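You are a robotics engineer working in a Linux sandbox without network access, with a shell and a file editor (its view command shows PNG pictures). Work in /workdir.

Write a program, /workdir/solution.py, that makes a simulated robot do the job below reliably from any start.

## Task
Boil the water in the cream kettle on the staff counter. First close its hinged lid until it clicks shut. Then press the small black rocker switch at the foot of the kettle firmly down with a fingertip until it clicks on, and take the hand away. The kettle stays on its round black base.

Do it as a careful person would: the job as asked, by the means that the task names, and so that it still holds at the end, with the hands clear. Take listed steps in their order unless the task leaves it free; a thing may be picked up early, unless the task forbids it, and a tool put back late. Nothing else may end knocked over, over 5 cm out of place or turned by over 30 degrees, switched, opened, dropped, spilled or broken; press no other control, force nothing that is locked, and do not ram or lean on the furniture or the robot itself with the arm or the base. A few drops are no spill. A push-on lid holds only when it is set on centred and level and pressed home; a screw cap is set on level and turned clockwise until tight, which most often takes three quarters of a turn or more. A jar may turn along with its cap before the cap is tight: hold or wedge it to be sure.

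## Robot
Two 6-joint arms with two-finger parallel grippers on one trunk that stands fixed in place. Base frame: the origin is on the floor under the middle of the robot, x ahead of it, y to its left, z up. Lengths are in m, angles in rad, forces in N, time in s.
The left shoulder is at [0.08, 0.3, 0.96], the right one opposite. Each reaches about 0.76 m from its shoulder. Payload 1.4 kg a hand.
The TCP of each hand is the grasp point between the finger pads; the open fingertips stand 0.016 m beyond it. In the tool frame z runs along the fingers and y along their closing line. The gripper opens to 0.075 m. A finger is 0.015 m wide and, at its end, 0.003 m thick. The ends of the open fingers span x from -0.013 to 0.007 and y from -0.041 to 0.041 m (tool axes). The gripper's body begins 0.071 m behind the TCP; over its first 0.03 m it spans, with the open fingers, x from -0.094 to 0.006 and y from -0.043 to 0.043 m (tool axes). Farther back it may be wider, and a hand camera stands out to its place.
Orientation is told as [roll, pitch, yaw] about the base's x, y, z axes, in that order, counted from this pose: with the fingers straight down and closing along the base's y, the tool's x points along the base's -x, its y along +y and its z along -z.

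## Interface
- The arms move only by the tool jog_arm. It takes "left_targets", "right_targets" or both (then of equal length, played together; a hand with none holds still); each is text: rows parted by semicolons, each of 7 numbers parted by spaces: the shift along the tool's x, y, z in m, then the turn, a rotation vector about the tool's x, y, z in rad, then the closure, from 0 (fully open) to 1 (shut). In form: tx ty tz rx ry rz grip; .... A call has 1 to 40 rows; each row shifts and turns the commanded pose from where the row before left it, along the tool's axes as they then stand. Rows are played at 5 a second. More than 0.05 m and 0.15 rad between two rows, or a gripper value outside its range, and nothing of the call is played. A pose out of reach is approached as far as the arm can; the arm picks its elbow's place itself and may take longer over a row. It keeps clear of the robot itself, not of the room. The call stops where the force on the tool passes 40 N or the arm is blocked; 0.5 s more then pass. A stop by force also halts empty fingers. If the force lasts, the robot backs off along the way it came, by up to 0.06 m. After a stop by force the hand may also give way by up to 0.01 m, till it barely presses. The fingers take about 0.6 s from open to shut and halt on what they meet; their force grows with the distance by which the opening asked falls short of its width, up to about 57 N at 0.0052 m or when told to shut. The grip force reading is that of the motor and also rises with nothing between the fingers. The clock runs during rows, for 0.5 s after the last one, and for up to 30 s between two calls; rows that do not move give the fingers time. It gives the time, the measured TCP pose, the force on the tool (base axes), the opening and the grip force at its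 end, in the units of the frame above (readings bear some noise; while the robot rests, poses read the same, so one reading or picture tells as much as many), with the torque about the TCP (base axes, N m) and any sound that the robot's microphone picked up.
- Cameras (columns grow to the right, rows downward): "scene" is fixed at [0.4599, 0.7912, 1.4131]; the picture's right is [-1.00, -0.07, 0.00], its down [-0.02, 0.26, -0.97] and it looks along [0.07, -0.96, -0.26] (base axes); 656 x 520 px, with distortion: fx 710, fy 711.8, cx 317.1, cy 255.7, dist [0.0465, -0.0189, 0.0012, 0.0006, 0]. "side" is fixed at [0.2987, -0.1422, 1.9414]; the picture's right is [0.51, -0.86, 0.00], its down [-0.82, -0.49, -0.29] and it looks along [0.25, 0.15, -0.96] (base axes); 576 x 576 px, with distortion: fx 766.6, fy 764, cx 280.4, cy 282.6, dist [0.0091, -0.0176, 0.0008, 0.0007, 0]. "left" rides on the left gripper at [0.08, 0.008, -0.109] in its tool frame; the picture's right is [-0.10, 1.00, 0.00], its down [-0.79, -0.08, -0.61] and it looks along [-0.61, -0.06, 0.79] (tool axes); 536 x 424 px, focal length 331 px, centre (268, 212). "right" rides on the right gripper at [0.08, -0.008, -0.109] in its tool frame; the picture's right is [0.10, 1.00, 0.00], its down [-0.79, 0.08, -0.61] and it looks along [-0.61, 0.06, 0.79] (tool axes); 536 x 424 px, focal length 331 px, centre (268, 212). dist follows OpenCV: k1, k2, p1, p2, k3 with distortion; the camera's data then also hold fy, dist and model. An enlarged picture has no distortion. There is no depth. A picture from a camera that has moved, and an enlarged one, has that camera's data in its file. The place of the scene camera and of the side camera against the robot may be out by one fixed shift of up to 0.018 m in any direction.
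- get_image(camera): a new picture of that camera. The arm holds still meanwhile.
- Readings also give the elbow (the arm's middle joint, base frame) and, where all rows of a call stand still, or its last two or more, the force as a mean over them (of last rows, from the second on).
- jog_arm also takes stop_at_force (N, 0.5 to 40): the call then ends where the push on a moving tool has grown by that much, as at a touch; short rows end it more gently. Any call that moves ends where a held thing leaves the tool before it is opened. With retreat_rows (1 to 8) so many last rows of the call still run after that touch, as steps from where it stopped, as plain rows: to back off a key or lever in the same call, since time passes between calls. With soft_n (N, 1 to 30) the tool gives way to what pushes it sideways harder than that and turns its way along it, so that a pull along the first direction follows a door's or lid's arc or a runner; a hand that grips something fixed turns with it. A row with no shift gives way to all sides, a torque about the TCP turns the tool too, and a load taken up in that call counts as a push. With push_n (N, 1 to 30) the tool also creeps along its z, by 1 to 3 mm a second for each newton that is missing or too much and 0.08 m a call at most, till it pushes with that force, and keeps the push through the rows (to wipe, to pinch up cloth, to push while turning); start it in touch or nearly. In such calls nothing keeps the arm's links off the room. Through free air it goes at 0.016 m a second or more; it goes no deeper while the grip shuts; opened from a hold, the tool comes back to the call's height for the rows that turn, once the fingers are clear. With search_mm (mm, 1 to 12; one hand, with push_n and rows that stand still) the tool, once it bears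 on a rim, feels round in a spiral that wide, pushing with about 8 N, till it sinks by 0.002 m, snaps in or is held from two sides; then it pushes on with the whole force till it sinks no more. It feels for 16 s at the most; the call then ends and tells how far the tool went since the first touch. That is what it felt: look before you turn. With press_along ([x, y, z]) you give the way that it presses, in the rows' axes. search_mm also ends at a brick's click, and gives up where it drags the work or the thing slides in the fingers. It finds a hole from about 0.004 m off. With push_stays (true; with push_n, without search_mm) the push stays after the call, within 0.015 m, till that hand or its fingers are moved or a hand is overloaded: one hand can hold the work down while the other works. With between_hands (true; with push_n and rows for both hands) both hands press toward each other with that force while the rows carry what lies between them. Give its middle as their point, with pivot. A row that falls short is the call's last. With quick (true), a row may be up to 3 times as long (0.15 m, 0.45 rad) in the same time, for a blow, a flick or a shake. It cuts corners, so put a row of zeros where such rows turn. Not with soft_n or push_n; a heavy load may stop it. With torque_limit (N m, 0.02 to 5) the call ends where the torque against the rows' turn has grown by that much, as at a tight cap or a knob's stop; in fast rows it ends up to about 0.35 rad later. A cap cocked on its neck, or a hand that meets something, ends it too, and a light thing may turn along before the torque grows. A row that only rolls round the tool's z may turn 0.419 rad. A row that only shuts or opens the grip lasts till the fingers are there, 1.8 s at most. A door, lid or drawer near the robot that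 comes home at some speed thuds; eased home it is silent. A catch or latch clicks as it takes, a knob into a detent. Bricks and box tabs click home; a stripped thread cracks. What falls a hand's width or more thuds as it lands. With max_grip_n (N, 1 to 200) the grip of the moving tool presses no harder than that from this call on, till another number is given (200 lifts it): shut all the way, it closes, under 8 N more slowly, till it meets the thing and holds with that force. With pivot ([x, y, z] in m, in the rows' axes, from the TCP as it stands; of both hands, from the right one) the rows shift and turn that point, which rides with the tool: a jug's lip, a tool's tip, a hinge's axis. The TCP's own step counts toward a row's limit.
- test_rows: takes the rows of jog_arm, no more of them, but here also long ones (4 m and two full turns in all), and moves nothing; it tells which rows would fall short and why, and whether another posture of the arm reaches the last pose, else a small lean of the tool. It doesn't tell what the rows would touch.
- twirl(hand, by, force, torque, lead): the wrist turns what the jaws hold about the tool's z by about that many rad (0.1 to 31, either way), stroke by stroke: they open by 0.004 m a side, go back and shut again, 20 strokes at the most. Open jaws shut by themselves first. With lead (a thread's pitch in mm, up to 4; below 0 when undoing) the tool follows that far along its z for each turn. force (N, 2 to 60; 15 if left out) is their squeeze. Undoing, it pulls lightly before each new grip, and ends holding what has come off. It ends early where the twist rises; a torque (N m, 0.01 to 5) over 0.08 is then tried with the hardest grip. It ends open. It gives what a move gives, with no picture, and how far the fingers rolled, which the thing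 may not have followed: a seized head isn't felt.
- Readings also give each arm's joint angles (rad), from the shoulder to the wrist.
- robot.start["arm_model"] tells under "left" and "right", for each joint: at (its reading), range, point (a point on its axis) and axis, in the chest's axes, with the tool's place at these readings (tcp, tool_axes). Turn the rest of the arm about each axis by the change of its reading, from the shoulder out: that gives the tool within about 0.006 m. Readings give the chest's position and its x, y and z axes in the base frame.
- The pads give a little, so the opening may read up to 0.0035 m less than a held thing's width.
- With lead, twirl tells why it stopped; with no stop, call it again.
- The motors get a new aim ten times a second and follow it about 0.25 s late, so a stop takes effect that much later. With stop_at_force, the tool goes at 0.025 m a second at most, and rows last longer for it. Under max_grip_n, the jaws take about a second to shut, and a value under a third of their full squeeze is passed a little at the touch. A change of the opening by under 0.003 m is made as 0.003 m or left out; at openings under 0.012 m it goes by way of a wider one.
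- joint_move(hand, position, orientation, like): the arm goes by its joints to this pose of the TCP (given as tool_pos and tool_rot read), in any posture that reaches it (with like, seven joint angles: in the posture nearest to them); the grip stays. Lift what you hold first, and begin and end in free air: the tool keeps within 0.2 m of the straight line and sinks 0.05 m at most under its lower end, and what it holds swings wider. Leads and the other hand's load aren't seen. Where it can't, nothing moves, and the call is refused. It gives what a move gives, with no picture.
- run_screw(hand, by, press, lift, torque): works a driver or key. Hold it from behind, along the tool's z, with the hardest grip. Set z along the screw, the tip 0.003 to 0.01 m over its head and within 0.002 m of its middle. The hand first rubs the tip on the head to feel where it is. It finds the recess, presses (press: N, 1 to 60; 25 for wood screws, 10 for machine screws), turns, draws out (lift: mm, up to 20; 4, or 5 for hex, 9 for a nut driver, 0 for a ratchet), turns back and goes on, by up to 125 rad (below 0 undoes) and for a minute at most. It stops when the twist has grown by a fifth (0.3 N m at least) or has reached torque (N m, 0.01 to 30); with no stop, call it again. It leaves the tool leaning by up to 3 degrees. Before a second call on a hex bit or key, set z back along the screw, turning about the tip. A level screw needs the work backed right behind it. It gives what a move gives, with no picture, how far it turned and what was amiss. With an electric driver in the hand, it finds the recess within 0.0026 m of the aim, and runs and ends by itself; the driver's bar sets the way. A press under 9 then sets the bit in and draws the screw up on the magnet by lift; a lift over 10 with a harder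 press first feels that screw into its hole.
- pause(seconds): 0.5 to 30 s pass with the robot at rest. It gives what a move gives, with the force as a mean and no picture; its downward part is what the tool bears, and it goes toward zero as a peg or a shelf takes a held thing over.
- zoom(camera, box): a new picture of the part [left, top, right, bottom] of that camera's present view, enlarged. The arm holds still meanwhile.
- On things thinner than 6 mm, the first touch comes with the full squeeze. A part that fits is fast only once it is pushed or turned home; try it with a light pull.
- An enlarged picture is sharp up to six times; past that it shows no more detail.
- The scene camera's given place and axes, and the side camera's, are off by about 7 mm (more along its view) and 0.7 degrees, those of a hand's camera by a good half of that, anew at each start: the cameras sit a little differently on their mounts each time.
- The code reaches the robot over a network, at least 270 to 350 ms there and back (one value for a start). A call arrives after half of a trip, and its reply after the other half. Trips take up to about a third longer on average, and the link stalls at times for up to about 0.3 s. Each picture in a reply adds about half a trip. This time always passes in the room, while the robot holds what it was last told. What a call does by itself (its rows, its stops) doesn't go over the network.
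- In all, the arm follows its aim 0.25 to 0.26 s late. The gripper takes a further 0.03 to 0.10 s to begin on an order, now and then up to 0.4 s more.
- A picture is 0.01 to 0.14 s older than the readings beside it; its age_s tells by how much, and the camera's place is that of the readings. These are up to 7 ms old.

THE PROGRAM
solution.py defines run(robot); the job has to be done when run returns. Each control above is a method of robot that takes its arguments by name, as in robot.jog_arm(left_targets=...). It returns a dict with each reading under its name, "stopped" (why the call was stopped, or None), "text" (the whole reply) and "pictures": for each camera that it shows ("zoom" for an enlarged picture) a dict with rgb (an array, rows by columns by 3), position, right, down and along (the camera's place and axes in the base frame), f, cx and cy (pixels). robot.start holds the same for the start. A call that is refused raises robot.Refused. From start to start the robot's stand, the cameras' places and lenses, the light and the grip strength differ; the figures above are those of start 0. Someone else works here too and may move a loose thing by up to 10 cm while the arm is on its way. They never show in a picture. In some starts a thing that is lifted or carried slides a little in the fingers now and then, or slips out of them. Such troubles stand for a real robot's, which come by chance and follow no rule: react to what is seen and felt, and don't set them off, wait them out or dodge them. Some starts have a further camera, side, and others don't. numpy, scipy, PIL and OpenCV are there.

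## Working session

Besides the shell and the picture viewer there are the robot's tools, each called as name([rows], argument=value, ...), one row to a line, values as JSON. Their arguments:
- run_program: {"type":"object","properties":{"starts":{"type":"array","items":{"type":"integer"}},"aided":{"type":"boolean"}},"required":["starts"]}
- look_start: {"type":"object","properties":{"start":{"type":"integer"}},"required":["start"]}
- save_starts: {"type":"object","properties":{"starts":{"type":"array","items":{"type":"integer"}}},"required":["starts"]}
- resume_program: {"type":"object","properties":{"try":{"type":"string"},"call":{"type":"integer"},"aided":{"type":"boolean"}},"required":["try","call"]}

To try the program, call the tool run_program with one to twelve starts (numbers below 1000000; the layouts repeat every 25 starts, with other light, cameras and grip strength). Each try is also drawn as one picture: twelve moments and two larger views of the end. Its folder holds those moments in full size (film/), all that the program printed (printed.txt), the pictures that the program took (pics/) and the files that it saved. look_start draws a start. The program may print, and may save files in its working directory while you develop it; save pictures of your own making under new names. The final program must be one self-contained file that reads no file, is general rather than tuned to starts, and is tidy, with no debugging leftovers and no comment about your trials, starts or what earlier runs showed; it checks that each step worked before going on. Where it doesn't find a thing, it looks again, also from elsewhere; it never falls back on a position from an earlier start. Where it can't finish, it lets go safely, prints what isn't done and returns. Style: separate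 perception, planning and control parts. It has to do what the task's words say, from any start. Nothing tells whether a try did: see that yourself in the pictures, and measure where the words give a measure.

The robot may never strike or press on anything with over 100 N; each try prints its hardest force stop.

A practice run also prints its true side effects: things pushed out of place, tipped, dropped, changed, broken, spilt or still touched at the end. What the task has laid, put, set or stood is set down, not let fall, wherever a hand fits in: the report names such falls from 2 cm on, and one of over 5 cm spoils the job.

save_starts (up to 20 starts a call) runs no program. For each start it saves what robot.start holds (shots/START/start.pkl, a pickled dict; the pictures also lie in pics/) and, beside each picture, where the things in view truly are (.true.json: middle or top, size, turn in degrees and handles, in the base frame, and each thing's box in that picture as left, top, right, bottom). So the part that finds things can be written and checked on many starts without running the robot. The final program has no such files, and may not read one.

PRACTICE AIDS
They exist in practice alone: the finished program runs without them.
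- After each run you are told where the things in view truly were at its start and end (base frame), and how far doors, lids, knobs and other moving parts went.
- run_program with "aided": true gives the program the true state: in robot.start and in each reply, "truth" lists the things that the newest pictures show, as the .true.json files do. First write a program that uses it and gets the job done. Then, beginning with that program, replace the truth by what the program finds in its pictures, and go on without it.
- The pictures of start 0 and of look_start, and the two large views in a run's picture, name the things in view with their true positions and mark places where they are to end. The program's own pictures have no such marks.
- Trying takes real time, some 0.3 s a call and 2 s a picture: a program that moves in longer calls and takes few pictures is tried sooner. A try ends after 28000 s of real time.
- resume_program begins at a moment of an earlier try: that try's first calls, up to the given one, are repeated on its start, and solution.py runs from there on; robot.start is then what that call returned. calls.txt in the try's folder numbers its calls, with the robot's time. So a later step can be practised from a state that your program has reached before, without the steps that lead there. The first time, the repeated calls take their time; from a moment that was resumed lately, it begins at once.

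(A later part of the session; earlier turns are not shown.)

```bash
cd /workdir; cat > summ.py <<'E'
import pickle,json,glob,sys,numpy as np
from PIL import Image
ids=sorted(int(p.split('/')[1]) for p in glob.glob('shots/*'))
for i in ids:
    s=pickle.load(open(f'shots/{i}/start.pkl','rb'))
    T=json.load(open(f'shots/{i}/pics/000_scene.true.json'))['things']
    print('==',i,list(s['pictures']),s['left_tool_pos'],s['right_tool_pos'],s['chest position'], 'scene',s['pictures']['scene']['position'],s['pictures']['scene']['along'], 'side',s['pictures'].get('side',{}).get('position'))
    for t in T:
        if t['name'].startswith('kettle'): print('   ',{k:v for k,v in t.items() if k not in('moves',)})
    print('    others',[(t['name'],t['centre']) for t in T if not t['name'].startswith('kettle')])
E
python3 summ.py
python3 -c "
from PIL import Image
for c in ['scene','side']:
  for k in range(2):
    M=Image.new('RGB',(4*492,3*420))
    for j,i in enumerate(range(k*10,k*10+10)):
        try: im=Image.open(f'shots/{i}/pics/000_{c}.png')
        except: continue
        im.thumbnail((492,420)); M.paste(im,((j%4)*492,(j//4)*420))
    M.save(f'pics/m_{c}{k}.png')
"
```

```text
== 0 ['scene', 'right', 'left', 'side'] [0.3976, 0.2998, 0.8853] [0.3979, -0.3016, 0.8841] [-0.0001, 0.0, 0.96] scene [0.4599 0.7912 1.4131] [ 0.0685 -0.9627 -0.2616] side [ 0.2987 -0.1422  1.9414]
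    {'name': 'kettle lid', 'centre': [0.691, -0.103, 1.132], 'handles': [[0.69, -0.124, 1.152]], 'axis': [1.0, 0.0, 0.0], 'pivot': [0.69, -0.112, 1.075], 'now': 81.8, 'shut_open': [0.0, 82.0], 'box': [160, 238, 246, 312]}
    {'name': 'kettle switch', 'centre': [0.593, -0.105, 0.898], 'handles': [[0.589, -0.108, 0.902]], 'axis': [0.5, -0.87, 0.0], 'pivot': [0.627, -0.086, 0.898], 'now': -0.0, 'shut_open': [0.0, 14.0], 'box': [256, 421, 288, 436]}
    {'name': 'kettle', 'centre': [0.69, -0.081, 0.974], 'size': [0.219, 0.156, 0.196], 'yaw': -90.0, 'tilt': 0, 'foot_top_z': [0.876, 1.072], 'handles': [[0.69, -0.175, 0.989]], 'box': [141, 306, 258, 493]}
    {'name': 'kettle base', 'centre': [0.69, -0.05, 0.871], 'size': [0.179, 0.179, 0.023], 'yaw': -90.0, 'tilt': 0, 'foot_top_z': [0.86, 0.883], 'box': [132, 437, 266, 510]}
    others [('mug', [0.72, -0.4, 0.907]), ('microwave timer dial', [0.74, 0.326, 0.957]), ('microwave power dial', [0.74, 0.326, 1.054]), ('mug', [0.72, -0.55, 0.907]), ('spoon drawer', [0.718, 0.5, 0.718])]
== 1 ['scene', 'right', 'left', 'side'] [0.3974, 0.303, 0.8852] [0.3969, -0.3002, 0.8841] [0.0, -0.0, 0.9601] scene [0.8349 0.7096 1.4609] [-0.3581 -0.8643 -0.3532] side [ 0.3987 -0.2344  1.941 ]
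    {'name': 'kettle lid', 'centre': [0.691, -0.003, 1.132], 'handles': [[0.69, -0.024, 1.152]], 'axis': [1.0, 0.0, 0.0], 'pivot': [0.69, -0.012, 1.075], 'now': 81.8, 'shut_open': [0.0, 82.0], 'box': [136, 276, 241, 367]}
    {'name': 'kettle switch', 'centre': [0.593, -0.005, 0.898], 'handles': [[0.589, -0.008, 0.902]], 'axis': [0.5, -0.87, 0.0], 'pivot': [0.627, 0.014, 0.898], 'now': -0.0, 'shut_open': [0.0, 14.0], 'box': [274, 463, 291, 483]}
    {'name': 'kettle base', 'centre': [0.69, 0.05, 0.871], 'size': [0.179, 0.179, 0.023], 'yaw': -90.0, 'tilt': 0, 'foot_top_z': [0.86, 0.883], 'box': [139, 503, 291, 528]}
    {'name': 'kettle', 'centre': [0.69, 0.019, 0.974], 'size': [0.219, 0.156, 0.196], 'yaw': -90.0, 'tilt': 0, 'foot_top_z': [0.876, 1.072], 'handles': [[0.69, -0.075, 0.989]], 'box': [143, 361, 282, 528]}
    others [('mug', [0.72, -0.3, 0.907]), ('mug', [0.72, -0.45, 0.907]), ('microwave timer dial', [0.74, 0.427, 0.957]), ('microwave power dial', [0.74, 0.427, 1.054])]
== 2 ['scene', 'right', 'left', 'side'] [0.3976, 0.2994, 0.8846] [0.3964, -0.3014, 0.8843] [-0.0, -0.0, 0.9599] scene [0.7357 0.7774 1.3596] [-0.2393 -0.945  -0.223 ] side [0.452  0.3002 1.9234]
    {'name': 'kettle lid', 'centre': [0.691, -0.053, 1.132], 'handles': [[0.69, -0.074, 1.152]], 'axis': [1.0, 0.0, 0.0], 'pivot': [0.69, -0.062, 1.075], 'now': 81.8, 'shut_open': [0.0, 82.0], 'box': [135, 245, 234, 330]}
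    {'name': 'kettle switch', 'centre': [0.593, -0.055, 0.898], 'handles': [[0.589, -0.058, 0.902]], 'axis': [0.5, -0.87, 0.0], 'pivot': [0.627, -0.036, 0.898], 'now': -0.0, 'shut_open': [0.0, 14.0], 'box': [259, 441, 281, 458]}
    {'name': 'kettle', 'centre': [0.69, -0.031, 0.974], 'size': [0.219, 0.156, 0.196], 'yaw': -90.0, 'tilt': 0, 'foot_top_z': [0.876, 1.072], 'handles': [[0.69, -0.125, 0.989]], 'box': [132, 328, 263, 528]}
    {'name': 'kettle base', 'centre': [0.69, 0.0, 0.871], 'size': [0.179, 0.179, 0.023], 'yaw': -90.0, 'tilt': 0, 'foot_top_z': [0.86, 0.883], 'box': [143, 471, 273, 528]}
    others [('mug', [0.72, -0.35, 0.907]), ('mug', [0.72, -0.5, 0.907]), ('spoon drawer', [0.718, 0.55, 0.718])]
== 3 ['scene', 'right', 'left', 'side'] [0.3934, 0.3001, 0.8896] [0.397, -0.2979, 0.8842] [-0.0003, 0.0001, 0.9599] scene [-0.4495  1.2174  1.4683] [ 0.5704 -0.7873 -0.2343] side [ 0.5636 -0.1552  1.9649]
    {'name': 'kettle lid', 'centre': [0.691, -0.103, 1.132], 'handles': [[0.69, -0.124, 1.152]], 'axis': [1.0, 0.0, 0.0], 'pivot': [0.69, -0.112, 1.075], 'now': 81.8, 'shut_open': [0.0, 82.0], 'box': [237, 208, 275, 244]}
    {'name': 'kettle switch', 'centre': [0.593, -0.105, 0.898], 'handles': [[0.589, -0.108, 0.902]], 'axis': [0.5, -0.87, 0.0], 'pivot': [0.627, -0.086, 0.898], 'now': -0.0, 'shut_open': [0.0, 14.0], 'box': [276, 321, 296, 327]}
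    {'name': 'kettle', 'centre': [0.69, -0.081, 0.974], 'size': [0.219, 0.156, 0.196], 'yaw': -90.0, 'tilt': 0, 'foot_top_z': [0.876, 1.072], 'handles': [[0.69, -0.175, 0.989]], 'box': [217, 250, 281, 342]}
    {'name': 'kettle base', 'centre': [0.69, -0.05, 0.871], 'size': [0.179, 0.179, 0.023], 'yaw': -90.0, 'tilt': 0, 'foot_top_z': [0.86, 0.883], 'box': [239, 326, 282, 350]}
    others [('mug', [0.72, -0.4, 0.907]), ('microwave timer dial', [0.74, 0.326, 0.957]), ('microwave power dial', [0.74, 0.326, 1.054]), ('mug', [0.72, -0.55, 0.907]), ('spoon drawer', [0.718, 0.5, 0.718])]
== 4 ['scene', 'right', 'left', 'side'] [0.3972, 0.2994, 0.8846] [0.3948, -0.2998, 0.8844] [0.0001, -0.0, 0.96] scene [0.659  0.7818 1.4065] [-0.1584 -0.9453 -0.2852] side [ 0.3783 -0.1679  1.9528]
    {'name': 'kettle lid', 'centre': [0.691, -0.003, 1.132], 'handles': [[0.69, -0.024, 1.152]], 'axis': [1.0, 0.0, 0.0], 'pivot': [0.69, -0.012, 1.075], 'now': 81.8, 'shut_open': [0.0, 82.0], 'box': [116, 251, 220, 337]}
    {'name': 'kettle switch', 'centre': [0.593, -0.005, 0.898], 'handles': [[0.589, -0.008, 0.902]], 'axis': [0.5, -0.87, 0.0], 'pivot': [0.627, 0.014, 0.898], 'now': -0.0, 'shut_open': [0.0, 14.0], 'box': [242, 449, 271, 467]}
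    {'name': 'kettle base', 'centre': [0.69, 0.05, 0.871], 'size': [0.179, 0.179, 0.023], 'yaw': -90.0, 'tilt': 0, 'foot_top_z': [0.86, 0.883], 'box': [100, 477, 257, 528]}
    {'name': 'kettle', 'centre': [0.69, 0.019, 0.974], 'size': [0.219, 0.156, 0.196], 'yaw': -90.0, 'tilt': 0, 'foot_top_z': [0.876, 1.072], 'handles': [[0.69, -0.075, 0.989]], 'box': [109, 335, 247, 528]}
    others [('mug', [0.72, -0.3, 0.907]), ('mug', [0.72, -0.45, 0.907]), ('microwave timer dial', [0.74, 0.427, 0.957]), ('microwave power dial', [0.74, 0.427, 1.054])]
== 5 ['scene', 'right', 'left', 'side'] [0.397, 0.3015, 0.8853] [0.3973, -0.3028, 0.8843] [0.0, 0.0001, 0.96] scene [0.7123 0.7991 1.304 ] [-0.2139 -0.9633 -0.1623] side [ 0.2344 -0.1529  1.9203]
    {'name': 'kettle lid', 'centre': [0.691, -0.053, 1.132], 'handles': [[0.69, -0.074, 1.152]], 'axis': [1.0, 0.0, 0.0], 'pivot': [0.69, -0.062, 1.075], 'now': 81.8, 'shut_open': [0.0, 82.0], 'box': [122, 243, 225, 333]}
    {'name': 'kettle switch', 'centre': [0.593, -0.055, 0.898], 'handles': [[0.589, -0.058, 0.902]], 'axis': [0.5, -0.87, 0.0], 'pivot': [0.627, -0.036, 0.898], 'now': -0.0, 'shut_open': [0.0, 14.0], 'box': [249, 453, 275, 469]}
    {'name': 'kettle', 'centre': [0.69, -0.031, 0.974], 'size': [0.219, 0.156, 0.196], 'yaw': -90.0, 'tilt': 0, 'foot_top_z': [0.876, 1.072], 'handles': [[0.69, -0.125, 0.989]], 'box': [112, 331, 252, 528]}
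    {'name': 'kettle base', 'centre': [0.69, 0.0, 0.871], 'size': [0.179, 0.179, 0.023], 'yaw': -90.0, 'tilt': 0, 'foot_top_z': [0.86, 0.883], 'box': [102, 482, 263, 528]}
    others [('mug', [0.72, -0.35, 0.907]), ('microwave timer dial', [0.74, 0.377, 0.957]), ('mug', [0.72, -0.5, 0.907]), ('microwave power dial', [0.74, 0.377, 1.054]), ('spoon drawer', [0.718, 0.55, 0.718])]
== 6 ['scene', 'right', 'left', 'side'] [0.395, 0.2994, 0.8875] [0.3963, -0.2971, 0.8843] [0.0001, 0.0, 0.9602] scene [0.5979 1.1603 1.3859] [-0.0619 -0.9823 -0.1765] side [ 0.5844 -0.3022  1.9207]
    {'name': 'kettle lid', 'centre': [0.691, -0.103, 1.132], 'handles': [[0.69, -0.124, 1.152]], 'axis': [1.0, 0.0, 0.0], 'pivot': [0.69, -0.112, 1.075], 'now': 81.8, 'shut_open': [0.0, 82.0], 'box': [187, 257, 255, 315]}
    {'name': 'kettle switch', 'centre': [0.593, -0.105, 0.898], 'handles': [[0.589, -0.108, 0.902]], 'axis': [0.5, -0.87, 0.0], 'pivot': [0.627, -0.086, 0.898], 'now': -0.0, 'shut_open': [0.0, 14.0], 'box': [267, 401, 288, 411]}
    {'name': 'kettle', 'centre': [0.69, -0.081, 0.974], 'size': [0.219, 0.156, 0.196], 'yaw': -90.0, 'tilt': 0, 'foot_top_z': [0.876, 1.072], 'handles': [[0.69, -0.175, 0.989]], 'box': [177, 314, 268, 450]}
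    {'name': 'kettle base', 'centre': [0.69, -0.05, 0.871], 'size': [0.179, 0.179, 0.023], 'yaw': -90.0, 'tilt': 0, 'foot_top_z': [0.86, 0.883], 'box': [171, 416, 275, 462]}
    others [('microwave timer dial', [0.74, 0.326, 0.957]), ('microwave power dial', [0.74, 0.326, 1.054]), ('spoon drawer', [0.718, 0.5, 0.718])]
== 7 ['scene', 'right', 'left', 'side'] [0.398, 0.3021, 0.8854] [0.3972, -0.3028, 0.8846] [0.0001, -0.0001, 0.9599] scene [0.7962 0.7735 1.3093] [-0.3159 -0.9322 -0.1768] side [ 0.2975 -0.1789  1.9353]
    {'name': 'kettle lid', 'centre': [0.691, -0.003, 1.132], 'handles': [[0.69, -0.024, 1.152]], 'axis': [1.0, 0.0, 0.0], 'pivot': [0.69, -0.012, 1.075], 'now': 81.8, 'shut_open': [0.0, 82.0], 'box': [140, 254, 246, 348]}
    {'name': 'kettle switch', 'centre': [0.593, -0.005, 0.898], 'handles': [[0.589, -0.008, 0.902]], 'axis': [0.5, -0.87, 0.0], 'pivot': [0.627, 0.014, 0.898], 'now': -0.0, 'shut_open': [0.0, 14.0], 'box': [275, 467, 295, 485]}
    {'name': 'kettle base', 'centre': [0.69, 0.05, 0.871], 'size': [0.179, 0.179, 0.023], 'yaw': -90.0, 'tilt': 0, 'foot_top_z': [0.86, 0.883], 'box': [280, 503, 291, 527]}
    {'name': 'kettle', 'centre': [0.69, 0.019, 0.974], 'size': [0.219, 0.156, 0.196], 'yaw': -90.0, 'tilt': 0, 'foot_top_z': [0.876, 1.072], 'handles': [[0.69, -0.075, 0.989]], 'box': [140, 345, 281, 528]}
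    others [('mug', [0.72, -0.3, 0.907]), ('mug', [0.72, -0.45, 0.907]), ('microwave timer dial', [0.74, 0.427, 0.957]), ('microwave power dial', [0.74, 0.427, 1.054])]
== 8 ['scene', 'right', 'left', 'side'] [0.3975, 0.2976, 0.885] [0.3959, -0.3014, 0.884] [0.0001, 0.0, 0.9599] scene [0.7603 0.7302 1.4687] [-0.2654 -0.9006 -0.3443] side [ 0.5972 -0.2892  1.9267]
    {'name': 'kettle lid', 'centre': [0.691, -0.053, 1.132], 'handles': [[0.69, -0.074, 1.152]], 'axis': [1.0, 0.0, 0.0], 'pivot': [0.69, -0.062, 1.075], 'now': 81.8, 'shut_open': [0.0, 82.0], 'box': [121, 262, 224, 348]}
    {'name': 'kettle switch', 'centre': [0.593, -0.055, 0.898], 'handles': [[0.589, -0.058, 0.902]], 'axis': [0.5, -0.87, 0.0], 'pivot': [0.627, -0.036, 0.898], 'now': -0.0, 'shut_open': [0.0, 14.0], 'box': [250, 449, 273, 468]}
    {'name': 'kettle', 'centre': [0.69, -0.031, 0.974], 'size': [0.219, 0.156, 0.196], 'yaw': -90.0, 'tilt': 0, 'foot_top_z': [0.876, 1.072], 'handles': [[0.69, -0.125, 0.989]], 'box': [121, 344, 256, 528]}
    {'name': 'kettle base', 'centre': [0.69, 0.0, 0.871], 'size': [0.179, 0.179, 0.023], 'yaw': -90.0, 'tilt': 0, 'foot_top_z': [0.86, 0.883], 'box': [111, 482, 265, 528]}
    others [('mug', [0.72, -0.35, 0.907]), ('microwave timer dial', [0.74, 0.377, 0.957]), ('mug', [0.72, -0.5, 0.907]), ('microwave power dial', [0.74, 0.377, 1.054]), ('spoon drawer', [0.718, 0.55, 0.718])]
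== 9 ['scene', 'right', 'left', 'side'] [0.3973, 0.299, 0.8849] [0.3973, -0.3035, 0.8839] [0.0001, -0.0001, 0.9601] scene [0.8308 0.7239 1.4187] [-0.3554 -0.8836 -0.3048] side [ 0.5395 -0.2707  1.9386]
    {'name': 'kettle lid', 'centre': [0.691, -0.003, 1.132], 'handles': [[0.69, -0.024, 1.152]], 'axis': [1.0, 0.0, 0.0], 'pivot': [0.69, -0.012, 1.075], 'now': 81.8, 'shut_open': [0.0, 82.0], 'box': [141, 264, 247, 357]}
    {'name': 'kettle switch', 'centre': [0.593, -0.005, 0.898], 'handles': [[0.589, -0.008, 0.902]], 'axis': [0.5, -0.87, 0.0], 'pivot': [0.627, 0.014, 0.898], 'now': -0.0, 'shut_open': [0.0, 14.0], 'box': [279, 462, 295, 482]}
    {'name': 'kettle base', 'centre': [0.69, 0.05, 0.871], 'size': [0.179, 0.179, 0.023], 'yaw': -90.0, 'tilt': 0, 'foot_top_z': [0.86, 0.883], 'box': [136, 503, 295, 528]}
    {'name': 'kettle', 'centre': [0.69, 0.019, 0.974], 'size': [0.219, 0.156, 0.196], 'yaw': -90.0, 'tilt': 0, 'foot_top_z': [0.876, 1.072], 'handles': [[0.69, -0.075, 0.989]], 'box': [143, 350, 286, 528]}
    others [('mug', [0.72, -0.3, 0.907]), ('mug', [0.72, -0.45, 0.907]), ('microwave timer dial', [0.74, 0.427, 0.957]), ('microwave power dial', [0.74, 0.427, 1.054])]
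== 10 ['scene', 'right', 'left', 'side'] [0.3939, 0.2994, 0.8874] [0.3993, -0.2974, 0.8844] [0.0001, 0.0001, 0.9599] scene [0.6652 0.7725 1.4278] [-0.161  -0.9418 -0.2952] side [ 0.4788 -0.1292  1.969 ]
    {'name': 'kettle lid', 'centre': [0.691, -0.053, 1.132], 'handles': [[0.69, -0.074, 1.152]], 'axis': [1.0, 0.0, 0.0], 'pivot': [0.69, -0.062, 1.075], 'now': 81.8, 'shut_open': [0.0, 82.0], 'box': [143, 252, 242, 333]}
    {'name': 'kettle switch', 'centre': [0.593, -0.055, 0.898], 'handles': [[0.589, -0.058, 0.902]], 'axis': [0.5, -0.87, 0.0], 'pivot': [0.627, -0.036, 0.898], 'now': -0.0, 'shut_open': [0.0, 14.0], 'box': [264, 439, 290, 456]}
    {'name': 'kettle', 'centre': [0.69, -0.031, 0.974], 'size': [0.219, 0.156, 0.196], 'yaw': -90.0, 'tilt': 0, 'foot_top_z': [0.876, 1.072], 'handles': [[0.69, -0.125, 0.989]], 'box': [140, 331, 268, 528]}
    {'name': 'kettle base', 'centre': [0.69, 0.0, 0.871], 'size': [0.179, 0.179, 0.023], 'yaw': -90.0, 'tilt': 0, 'foot_top_z': [0.86, 0.883], 'box': [130, 465, 278, 528]}
    others [('mug', [0.72, -0.35, 0.907]), ('microwave timer dial', [0.74, 0.377, 0.957]), ('mug', [0.72, -0.5, 0.907]), ('microwave power dial', [0.74, 0.377, 1.054]), ('spoon drawer', [0.718, 0.55, 0.718])]
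== 11 ['scene', 'right', 'left', 'side'] [0.3991, 0.3007, 0.8852] [0.395, -0.3031, 0.8843] [0.0001, -0.0001, 0.9598] scene [0.4353 0.79   1.4135] [ 0.1083 -0.952  -0.2864] side [ 0.5437 -0.4472  2.2467]
    {'name': 'kettle lid', 'centre': [0.691, -0.003, 1.132], 'handles': [[0.69, -0.024, 1.152]], 'axis': [1.0, 0.0, 0.0], 'pivot': [0.69, -0.012, 1.075], 'now': 81.8, 'shut_open': [0.0, 82.0], 'box': [137, 247, 232, 328]}
    {'name': 'kettle switch', 'centre': [0.593, -0.005, 0.898], 'handles': [[0.589, -0.008, 0.902]], 'axis': [0.5, -0.87, 0.0], 'pivot': [0.627, 0.014, 0.898], 'now': -0.0, 'shut_open': [0.0, 14.0], 'box': [242, 448, 279, 465]}
    {'name': 'kettle base', 'centre': [0.69, 0.05, 0.871], 'size': [0.179, 0.179, 0.023], 'yaw': -90.0, 'tilt': 0, 'foot_top_z': [0.86, 0.883], 'box': [105, 465, 250, 528]}
    {'name': 'kettle', 'centre': [0.69, 0.019, 0.974], 'size': [0.219, 0.156, 0.196], 'yaw': -90.0, 'tilt': 0, 'foot_top_z': [0.876, 1.072], 'handles': [[0.69, -0.075, 0.989]], 'box': [114, 321, 245, 528]}
    others [('mug', [0.72, -0.3, 0.907]), ('mug', [0.72, -0.45, 0.907]), ('microwave timer dial', [0.74, 0.427, 0.957]), ('microwave power dial', [0.74, 0.427, 1.054])]
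== 12 ['scene', 'right', 'left', 'side'] [0.3977, 0.3029, 0.885] [0.3972, -0.2986, 0.8843] [-0.0, 0.0001, 0.9602] scene [0.8085 0.7219 1.4598] [-0.3172 -0.8874 -0.3346] side [ 0.2955 -0.1778  1.9326]
    {'name': 'kettle lid', 'centre': [0.691, -0.053, 1.132], 'handles': [[0.69, -0.074, 1.152]], 'axis': [1.0, 0.0, 0.0], 'pivot': [0.69, -0.062, 1.075], 'now': 81.8, 'shut_open': [0.0, 82.0], 'box': [130, 262, 232, 348]}
    {'name': 'kettle switch', 'centre': [0.593, -0.055, 0.898], 'handles': [[0.589, -0.058, 0.902]], 'axis': [0.5, -0.87, 0.0], 'pivot': [0.627, -0.036, 0.898], 'now': -0.0, 'shut_open': [0.0, 14.0], 'box': [260, 445, 279, 465]}
    {'name': 'kettle', 'centre': [0.69, -0.031, 0.974], 'size': [0.219, 0.156, 0.196], 'yaw': -90.0, 'tilt': 0, 'foot_top_z': [0.876, 1.072], 'handles': [[0.69, -0.125, 0.989]], 'box': [133, 341, 266, 528]}
    {'name': 'kettle base', 'centre': [0.69, 0.0, 0.871], 'size': [0.179, 0.179, 0.023], 'yaw': -90.0, 'tilt': 0, 'foot_top_z': [0.86, 0.883], 'box': [124, 481, 275, 528]}
    others [('mug', [0.72, -0.35, 0.907]), ('microwave timer dial', [0.74, 0.377, 0.957]), ('mug', [0.72, -0.5, 0.907]), ('microwave power dial', [0.74, 0.377, 1.054]), ('spoon drawer', [0.718, 0.55, 0.718])]
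== 13 ['scene', 'right', 'left', 'side'] [0.3967, 0.3027, 0.886] [0.3973, -0.3036, 0.8844] [0.0001, 0.0, 0.9601] scene [0.5443 1.1558 1.4242] [-0.0189 -0.9753 -0.22  ] side [ 0.462  -0.1134  1.9753]
    {'name': 'kettle lid', 'centre': [0.691, -0.003, 1.132], 'handles': [[0.69, -0.024, 1.152]], 'axis': [1.0, 0.0, 0.0], 'pivot': [0.69, -0.012, 1.075], 'now': 81.8, 'shut_open': [0.0, 82.0], 'box': [192, 246, 263, 307]}
    {'name': 'kettle switch', 'centre': [0.593, -0.005, 0.898], 'handles': [[0.589, -0.008, 0.902]], 'axis': [0.5, -0.87, 0.0], 'pivot': [0.627, 0.014, 0.898], 'now': -0.0, 'shut_open': [0.0, 14.0], 'box': [274, 398, 298, 409]}
    {'name': 'kettle base', 'centre': [0.69, 0.05, 0.871], 'size': [0.179, 0.179, 0.023], 'yaw': -90.0, 'tilt': 0, 'foot_top_z': [0.86, 0.883], 'box': [172, 413, 283, 467]}
    {'name': 'kettle', 'centre': [0.69, 0.019, 0.974], 'size': [0.219, 0.156, 0.196], 'yaw': -90.0, 'tilt': 0, 'foot_top_z': [0.876, 1.072], 'handles': [[0.69, -0.075, 0.989]], 'box': [180, 306, 276, 453]}
    others [('mug', [0.72, -0.3, 0.907]), ('mug', [0.72, -0.45, 0.907]), ('microwave timer dial', [0.74, 0.427, 0.957]), ('microwave power dial', [0.74, 0.427, 1.054])]
== 14 ['scene', 'right', 'left', 'side'] [0.3974, 0.2994, 0.8853] [0.3968, -0.303, 0.8847] [0.0, 0.0001, 0.9601] scene [0.8559 0.6933 1.4661] [-0.3713 -0.8619 -0.3453] side [ 0.4601 -0.3366  1.9114]
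    {'name': 'kettle lid', 'centre': [0.691, -0.053, 1.132], 'handles': [[0.69, -0.074, 1.152]], 'axis': [1.0, 0.0, 0.0], 'pivot': [0.69, -0.062, 1.075], 'now': 81.8, 'shut_open': [0.0, 82.0], 'box': [134, 267, 237, 355]}
    {'name': 'kettle switch', 'centre': [0.593, -0.055, 0.898], 'handles': [[0.589, -0.058, 0.902]], 'axis': [0.5, -0.87, 0.0], 'pivot': [0.627, -0.036, 0.898], 'now': -0.0, 'shut_open': [0.0, 14.0], 'box': [269, 451, 285, 471]}
    {'name': 'kettle', 'centre': [0.69, -0.031, 0.974], 'size': [0.219, 0.156, 0.196], 'yaw': -90.0, 'tilt': 0, 'foot_top_z': [0.876, 1.072], 'handles': [[0.69, -0.125, 0.989]], 'box': [140, 349, 276, 528]}
    {'name': 'kettle base', 'centre': [0.69, 0.0, 0.871], 'size': [0.179, 0.179, 0.023], 'yaw': -90.0, 'tilt': 0, 'foot_top_z': [0.86, 0.883], 'box': [130, 491, 285, 528]}
    others [('mug', [0.72, -0.35, 0.907]), ('microwave timer dial', [0.74, 0.377, 0.957]), ('mug', [0.72, -0.5, 0.907]), ('microwave power dial', [0.74, 0.377, 1.054]), ('spoon drawer', [0.718, 0.55, 0.718])]
== 15 ['scene', 'right', 'left', 'side'] [0.3993, 0.3002, 0.8977] [0.397, -0.303, 0.8833] [-0.0001, -0.0001, 0.96] scene [0.4174 0.7706 1.458 ] [ 0.1311 -0.9333 -0.3345] side [ 0.5525 -0.1348  1.9711]
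    {'name': 'kettle lid', 'centre': [0.691, -0.003, 1.132], 'handles': [[0.69, -0.024, 1.152]], 'axis': [1.0, 0.0, 0.0], 'pivot': [0.69, -0.012, 1.075], 'now': 81.8, 'shut_open': [0.0, 82.0], 'box': [154, 263, 248, 342]}
    {'name': 'kettle switch', 'centre': [0.593, -0.005, 0.898], 'handles': [[0.589, -0.008, 0.902]], 'axis': [0.5, -0.87, 0.0], 'pivot': [0.627, 0.014, 0.898], 'now': -0.0, 'shut_open': [0.0, 14.0], 'box': [259, 460, 295, 477]}
    {'name': 'kettle base', 'centre': [0.69, 0.05, 0.871], 'size': [0.179, 0.179, 0.023], 'yaw': -90.0, 'tilt': 0, 'foot_top_z': [0.86, 0.883], 'box': [125, 476, 271, 528]}
    {'name': 'kettle', 'centre': [0.69, 0.019, 0.974], 'size': [0.219, 0.156, 0.196], 'yaw': -90.0, 'tilt': 0, 'foot_top_z': [0.876, 1.072], 'handles': [[0.69, -0.075, 0.989]], 'box': [134, 334, 261, 528]}
    others [('mug', [0.72, -0.3, 0.907]), ('mug', [0.72, -0.45, 0.907]), ('microwave timer dial', [0.74, 0.427, 0.957]), ('microwave power dial', [0.74, 0.427, 1.054])]
== 16 ['scene', 'right', 'left', 'side'] [0.3939, 0.3004, 0.8886] [0.3978, -0.3024, 0.8842] [0.0001, 0.0001, 0.9598] scene [0.463  0.8212 1.2988] [ 0.0671 -0.9856 -0.1552] side [ 0.6097 -0.1547  1.9631]
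    {'name': 'kettle lid', 'centre': [0.691, -0.053, 1.132], 'handles': [[0.69, -0.074, 1.152]], 'axis': [1.0, 0.0, 0.0], 'pivot': [0.69, -0.062, 1.075], 'now': 81.8, 'shut_open': [0.0, 82.0], 'box': [154, 247, 246, 327]}
    {'name': 'kettle switch', 'centre': [0.593, -0.055, 0.898], 'handles': [[0.589, -0.058, 0.902]], 'axis': [0.5, -0.87, 0.0], 'pivot': [0.627, -0.036, 0.898], 'now': -0.0, 'shut_open': [0.0, 14.0], 'box': [258, 449, 292, 464]}
    {'name': 'kettle', 'centre': [0.69, -0.031, 0.974], 'size': [0.219, 0.156, 0.196], 'yaw': -90.0, 'tilt': 0, 'foot_top_z': [0.876, 1.072], 'handles': [[0.69, -0.125, 0.989]], 'box': [131, 323, 261, 523]}
    {'name': 'kettle base', 'centre': [0.69, 0.0, 0.871], 'size': [0.179, 0.179, 0.023], 'yaw': -90.0, 'tilt': 0, 'foot_top_z': [0.86, 0.883], 'box': [122, 466, 270, 528]}
    others [('mug', [0.72, -0.35, 0.907]), ('microwave timer dial', [0.74, 0.377, 0.957]), ('mug', [0.72, -0.5, 0.907]), ('microwave power dial', [0.74, 0.377, 1.054]), ('spoon drawer', [0.718, 0.55, 0.718])]
== 17 ['scene', 'right', 'left', 'side'] [0.3976, 0.2995, 0.8855] [0.3985, -0.2993, 0.8847] [0.0002, 0.0, 0.96] scene [0.7905 0.7368 1.4291] [-0.2988 -0.9057 -0.3008] side [ 0.2461 -0.1415  1.9241]
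    {'name': 'kettle lid', 'centre': [0.691, -0.053, 1.132], 'handles': [[0.69, -0.074, 1.152]], 'axis': [1.0, 0.0, 0.0], 'pivot': [0.69, -0.062, 1.075], 'now': 81.8, 'shut_open': [0.0, 82.0], 'box': [136, 259, 238, 346]}
    {'name': 'kettle switch', 'centre': [0.593, -0.055, 0.898], 'handles': [[0.589, -0.058, 0.902]], 'axis': [0.5, -0.87, 0.0], 'pivot': [0.627, -0.036, 0.898], 'now': -0.0, 'shut_open': [0.0, 14.0], 'box': [267, 449, 287, 468]}
    {'name': 'kettle', 'centre': [0.69, -0.031, 0.974], 'size': [0.219, 0.156, 0.196], 'yaw': -90.0, 'tilt': 0, 'foot_top_z': [0.876, 1.072], 'handles': [[0.69, -0.125, 0.989]], 'box': [138, 340, 273, 528]}
    {'name': 'kettle base', 'centre': [0.69, 0.0, 0.871], 'size': [0.179, 0.179, 0.023], 'yaw': -90.0, 'tilt': 0, 'foot_top_z': [0.86, 0.883], 'box': [129, 483, 283, 528]}
    others [('mug', [0.72, -0.35, 0.907]), ('microwave timer dial', [0.74, 0.377, 0.957]), ('mug', [0.72, -0.5, 0.907]), ('microwave power dial', [0.74, 0.377, 1.054]), ('spoon drawer', [0.718, 0.55, 0.718])]
== 18 ['scene', 'right', 'left', 'side'] [0.3975, 0.3028, 0.8849] [0.3966, -0.3, 0.8842] [-0.0001, -0.0, 0.9598] scene [0.5697 0.8226 1.3097] [-0.0535 -0.9846 -0.1666] side [ 0.643  -0.1324  1.9626]
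    {'name': 'kettle lid', 'centre': [0.691, -0.053, 1.132], 'handles': [[0.69, -0.074, 1.152]], 'axis': [1.0, 0.0, 0.0], 'pivot': [0.69, -0.062, 1.075], 'now': 81.8, 'shut_open': [0.0, 82.0], 'box': [147, 243, 242, 325]}
    {'name': 'kettle switch', 'centre': [0.593, -0.055, 0.898], 'handles': [[0.589, -0.058, 0.902]], 'axis': [0.5, -0.87, 0.0], 'pivot': [0.627, -0.036, 0.898], 'now': -0.0, 'shut_open': [0.0, 14.0], 'box': [255, 447, 286, 462]}
    {'name': 'kettle', 'centre': [0.69, -0.031, 0.974], 'size': [0.219, 0.156, 0.196], 'yaw': -90.0, 'tilt': 0, 'foot_top_z': [0.876, 1.072], 'handles': [[0.69, -0.125, 0.989]], 'box': [125, 324, 257, 526]}
    {'name': 'kettle base', 'centre': [0.69, 0.0, 0.871], 'size': [0.179, 0.179, 0.023], 'yaw': -90.0, 'tilt': 0, 'foot_top_z': [0.86, 0.883], 'box': [115, 469, 266, 528]}
    others [('mug', [0.72, -0.35, 0.907]), ('microwave timer dial', [0.74, 0.377, 0.957]), ('mug', [0.72, -0.5, 0.907]), ('microwave power dial', [0.74, 0.377, 1.054]), ('spoon drawer', [0.718, 0.55, 0.718])]
== 19 ['scene', 'right', 'left', 'side'] [0.3975, 0.2998, 0.8848] [0.3996, -0.2969, 0.8844] [-0.0001, -0.0, 0.96] scene [0.5754 0.7933 1.4068] [-0.0589 -0.9611 -0.2697] side [ 0.4544 -0.2427  1.9418]
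    {'name': 'kettle lid', 'centre': [0.691, -0.053, 1.132], 'handles': [[0.69, -0.074, 1.152]], 'axis': [1.0, 0.0, 0.0], 'pivot': [0.69, -0.062, 1.075], 'now': 81.8, 'shut_open': [0.0, 82.0], 'box': [129, 258, 227, 339]}
    {'name': 'kettle switch', 'centre': [0.593, -0.055, 0.898], 'handles': [[0.589, -0.058, 0.902]], 'axis': [0.5, -0.87, 0.0], 'pivot': [0.627, -0.036, 0.898], 'now': -0.0, 'shut_open': [0.0, 14.0], 'box': [247, 453, 279, 471]}
    {'name': 'kettle', 'centre': [0.69, -0.031, 0.974], 'size': [0.219, 0.156, 0.196], 'yaw': -90.0, 'tilt': 0, 'foot_top_z': [0.876, 1.072], 'handles': [[0.69, -0.125, 0.989]], 'box': [119, 332, 251, 528]}
    {'name': 'kettle base', 'centre': [0.69, 0.0, 0.871], 'size': [0.179, 0.179, 0.023], 'yaw': -90.0, 'tilt': 0, 'foot_top_z': [0.86, 0.883], 'box': [110, 476, 260, 528]}
    others [('mug', [0.72, -0.35, 0.907]), ('microwave timer dial', [0.74, 0.377, 0.957]), ('mug', [0.72, -0.5, 0.907]), ('microwave power dial', [0.74, 0.377, 1.054]), ('spoon drawer', [0.718, 0.55, 0.718])]
```

View /workdir/pics/m_scene0.png

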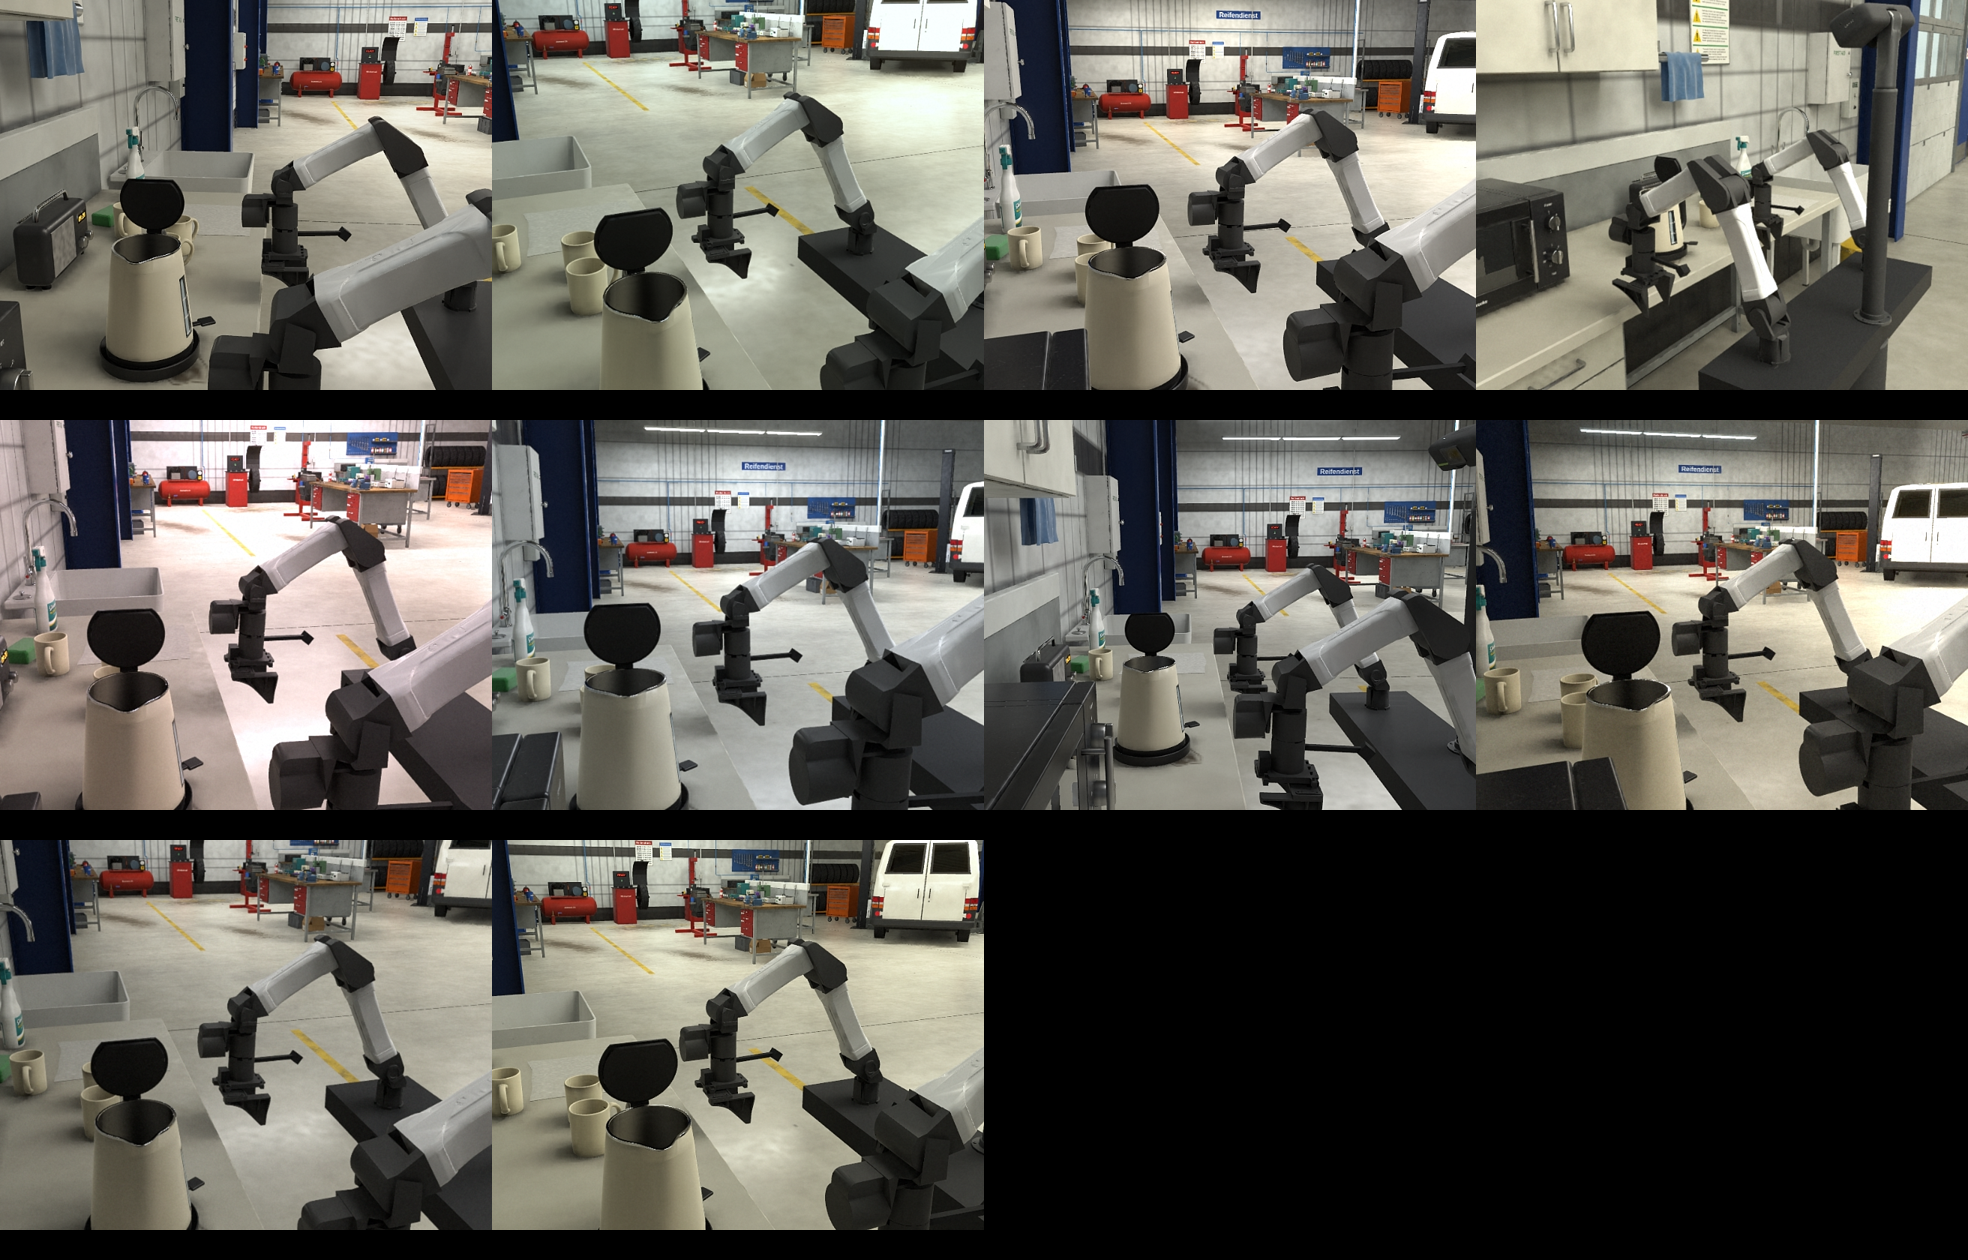

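View /workdir/pics/m_side0.png

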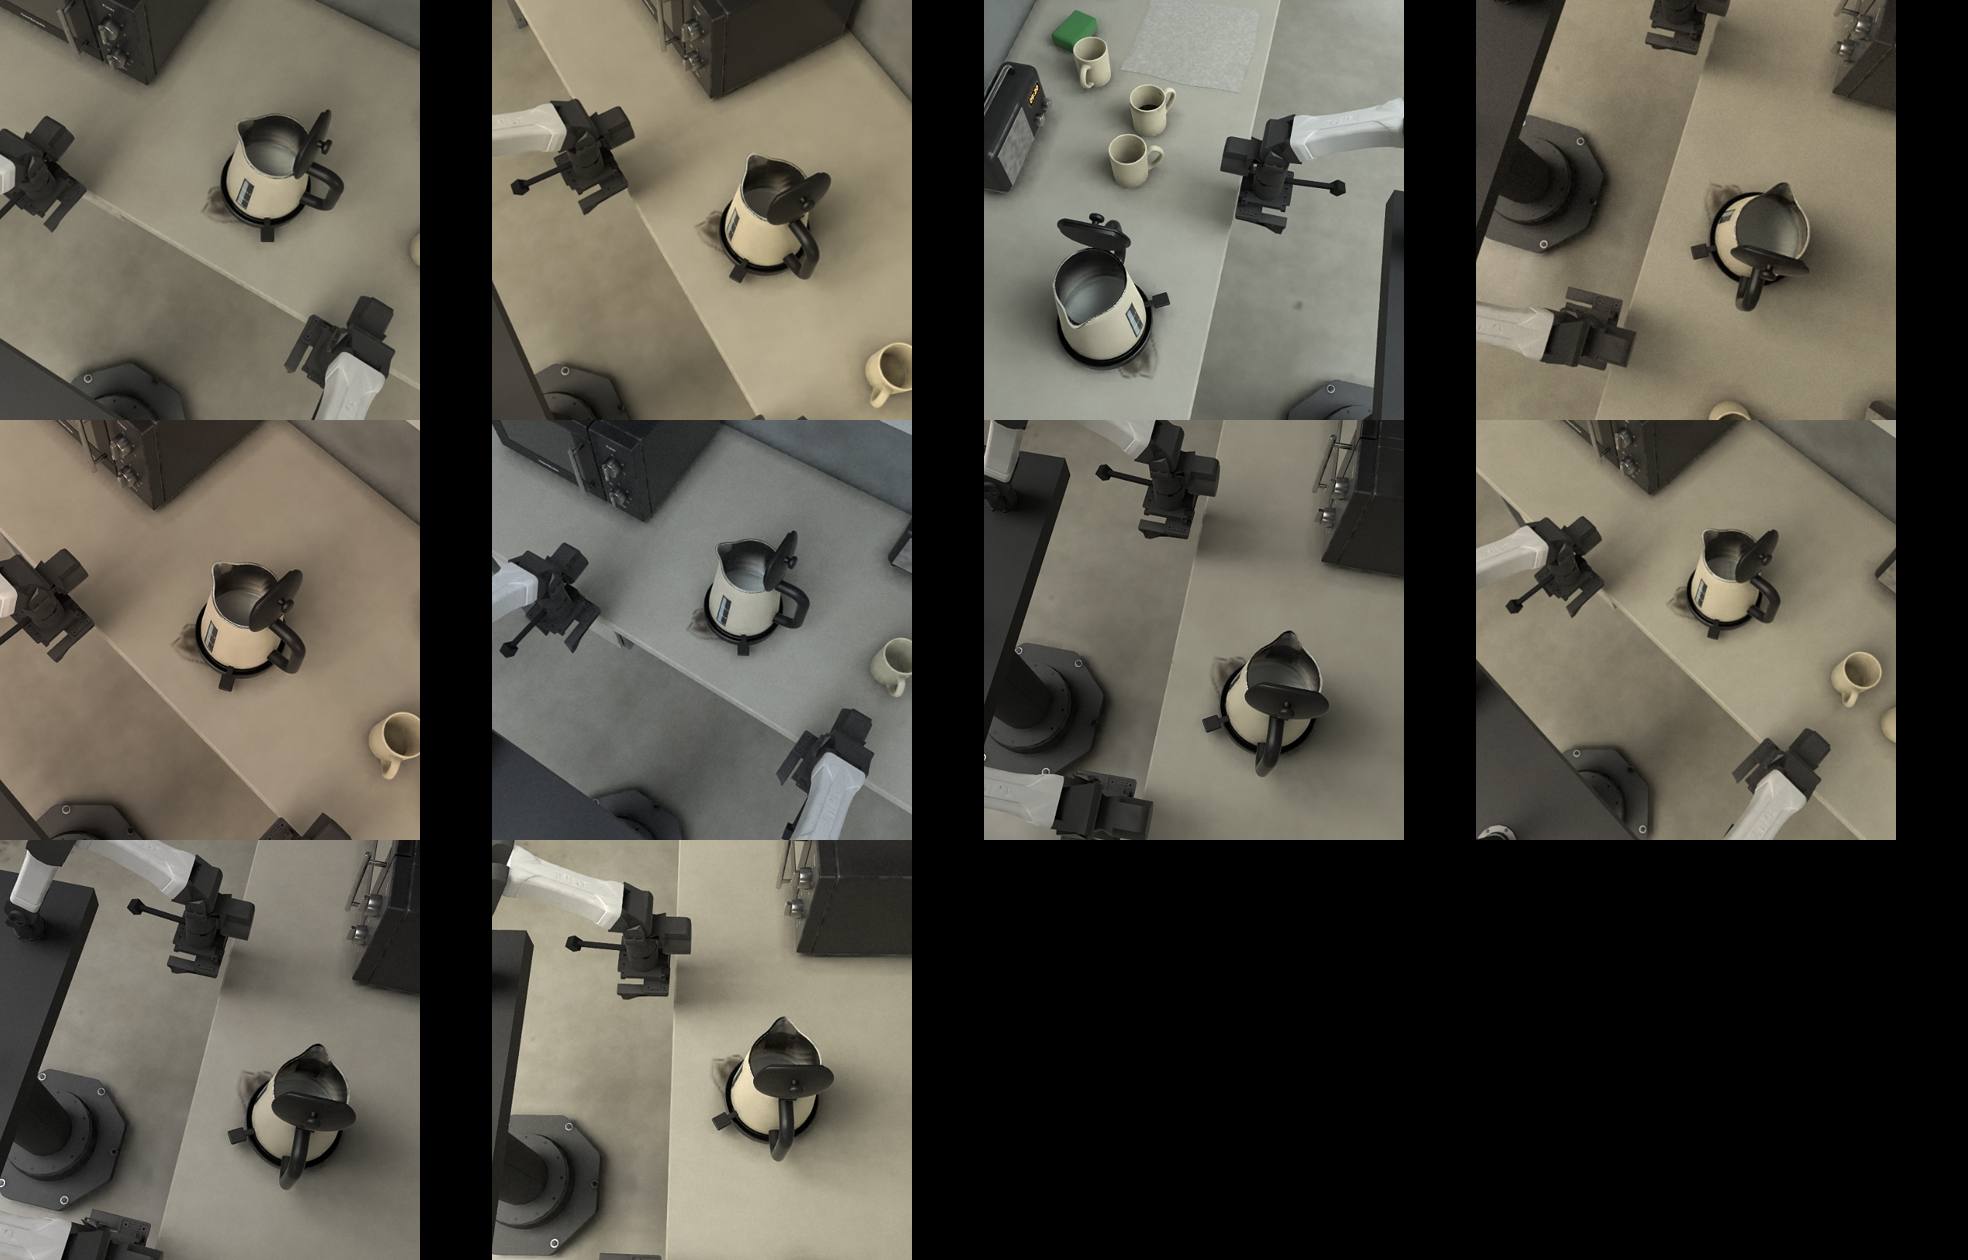

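save_starts(starts=[20,21,22,23,24,25,26,27,28,103,256,1007,5010,20011,77713,123456,500015,654321,900018,999999])

```text
shots/20: start.pkl, pics/000_scene.true.json, pics/000_right.true.json, pics/000_left.true.json, pics/000_side.true.json
shots/21: start.pkl, pics/000_scene.true.json, pics/000_right.true.json, pics/000_left.true.json, pics/000_side.true.json
shots/22: start.pkl, pics/000_scene.true.json, pics/000_right.true.json, pics/000_left.true.json, pics/000_side.true.json
shots/23: start.pkl, pics/000_scene.true.json, pics/000_right.true.json, pics/000_left.true.json, pics/000_side.true.json
shots/24: start.pkl, pics/000_scene.true.json, pics/000_right.true.json, pics/000_left.true.json, pics/000_side.true.json
shots/25: start.pkl, pics/000_scene.true.json, pics/000_right.true.json, pics/000_left.true.json, pics/000_side.true.json
shots/26: start.pkl, pics/000_scene.true.json, pics/000_right.true.json, pics/000_left.true.json, pics/000_side.true.json
shots/27: start.pkl, pics/000_scene.true.json, pics/000_right.true.json, pics/000_left.true.json, pics/000_side.true.json
shots/28: start.pkl, pics/000_scene.true.json, pics/000_right.true.json, pics/000_left.true.json, pics/000_side.true.json
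shots/103: start.pkl, pics/000_scene.true.json, pics/000_right.true.json, pics/000_left.true.json, pics/000_side.true.json
shots/256: start.pkl, pics/000_scene.true.json, pics/000_right.true.json, pics/000_left.true.json, pics/000_side.true.json
shots/1007: start.pkl, pics/000_scene.true.json, pics/000_right.true.json, pics/000_left.true.json, pics/000_side.true.json
shots/5010: start.pkl, pics/000_scene.true.json, pics/000_right.true.json, pics/000_left.true.json, pics/000_side.true.json
shots/20011: start.pkl, pics/000_scene.true.json, pics/000_right.true.json, pics/000_left.true.json, pics/000_side.true.json
shots/77713: start.pkl, pics/000_scene.true.json, pics/000_right.true.json, pics/000_left.true.json, pics/000_side.true.json
shots/123456: start.pkl, pics/000_scene.true.json, pics/000_right.true.json, pics/000_left.true.json, pics/000_side.true.json
shots/500015: start.pkl, pics/000_scene.true.json, pics/000_right.true.json, pics/000_left.true.json, pics/000_side.true.json
shots/654321: start.pkl, pics/000_scene.true.json, pics/000_right.true.json, pics/000_left.true.json, pics/000_side.true.json
shots/900018: start.pkl, pics/000_scene.true.json, pics/000_right.true.json, pics/000_left.true.json, pics/000_side.true.json
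shots/999999: start.pkl, pics/000_scene.true.json, pics/000_right.true.json, pics/000_left.true.json, pics/000_side.true.json
```

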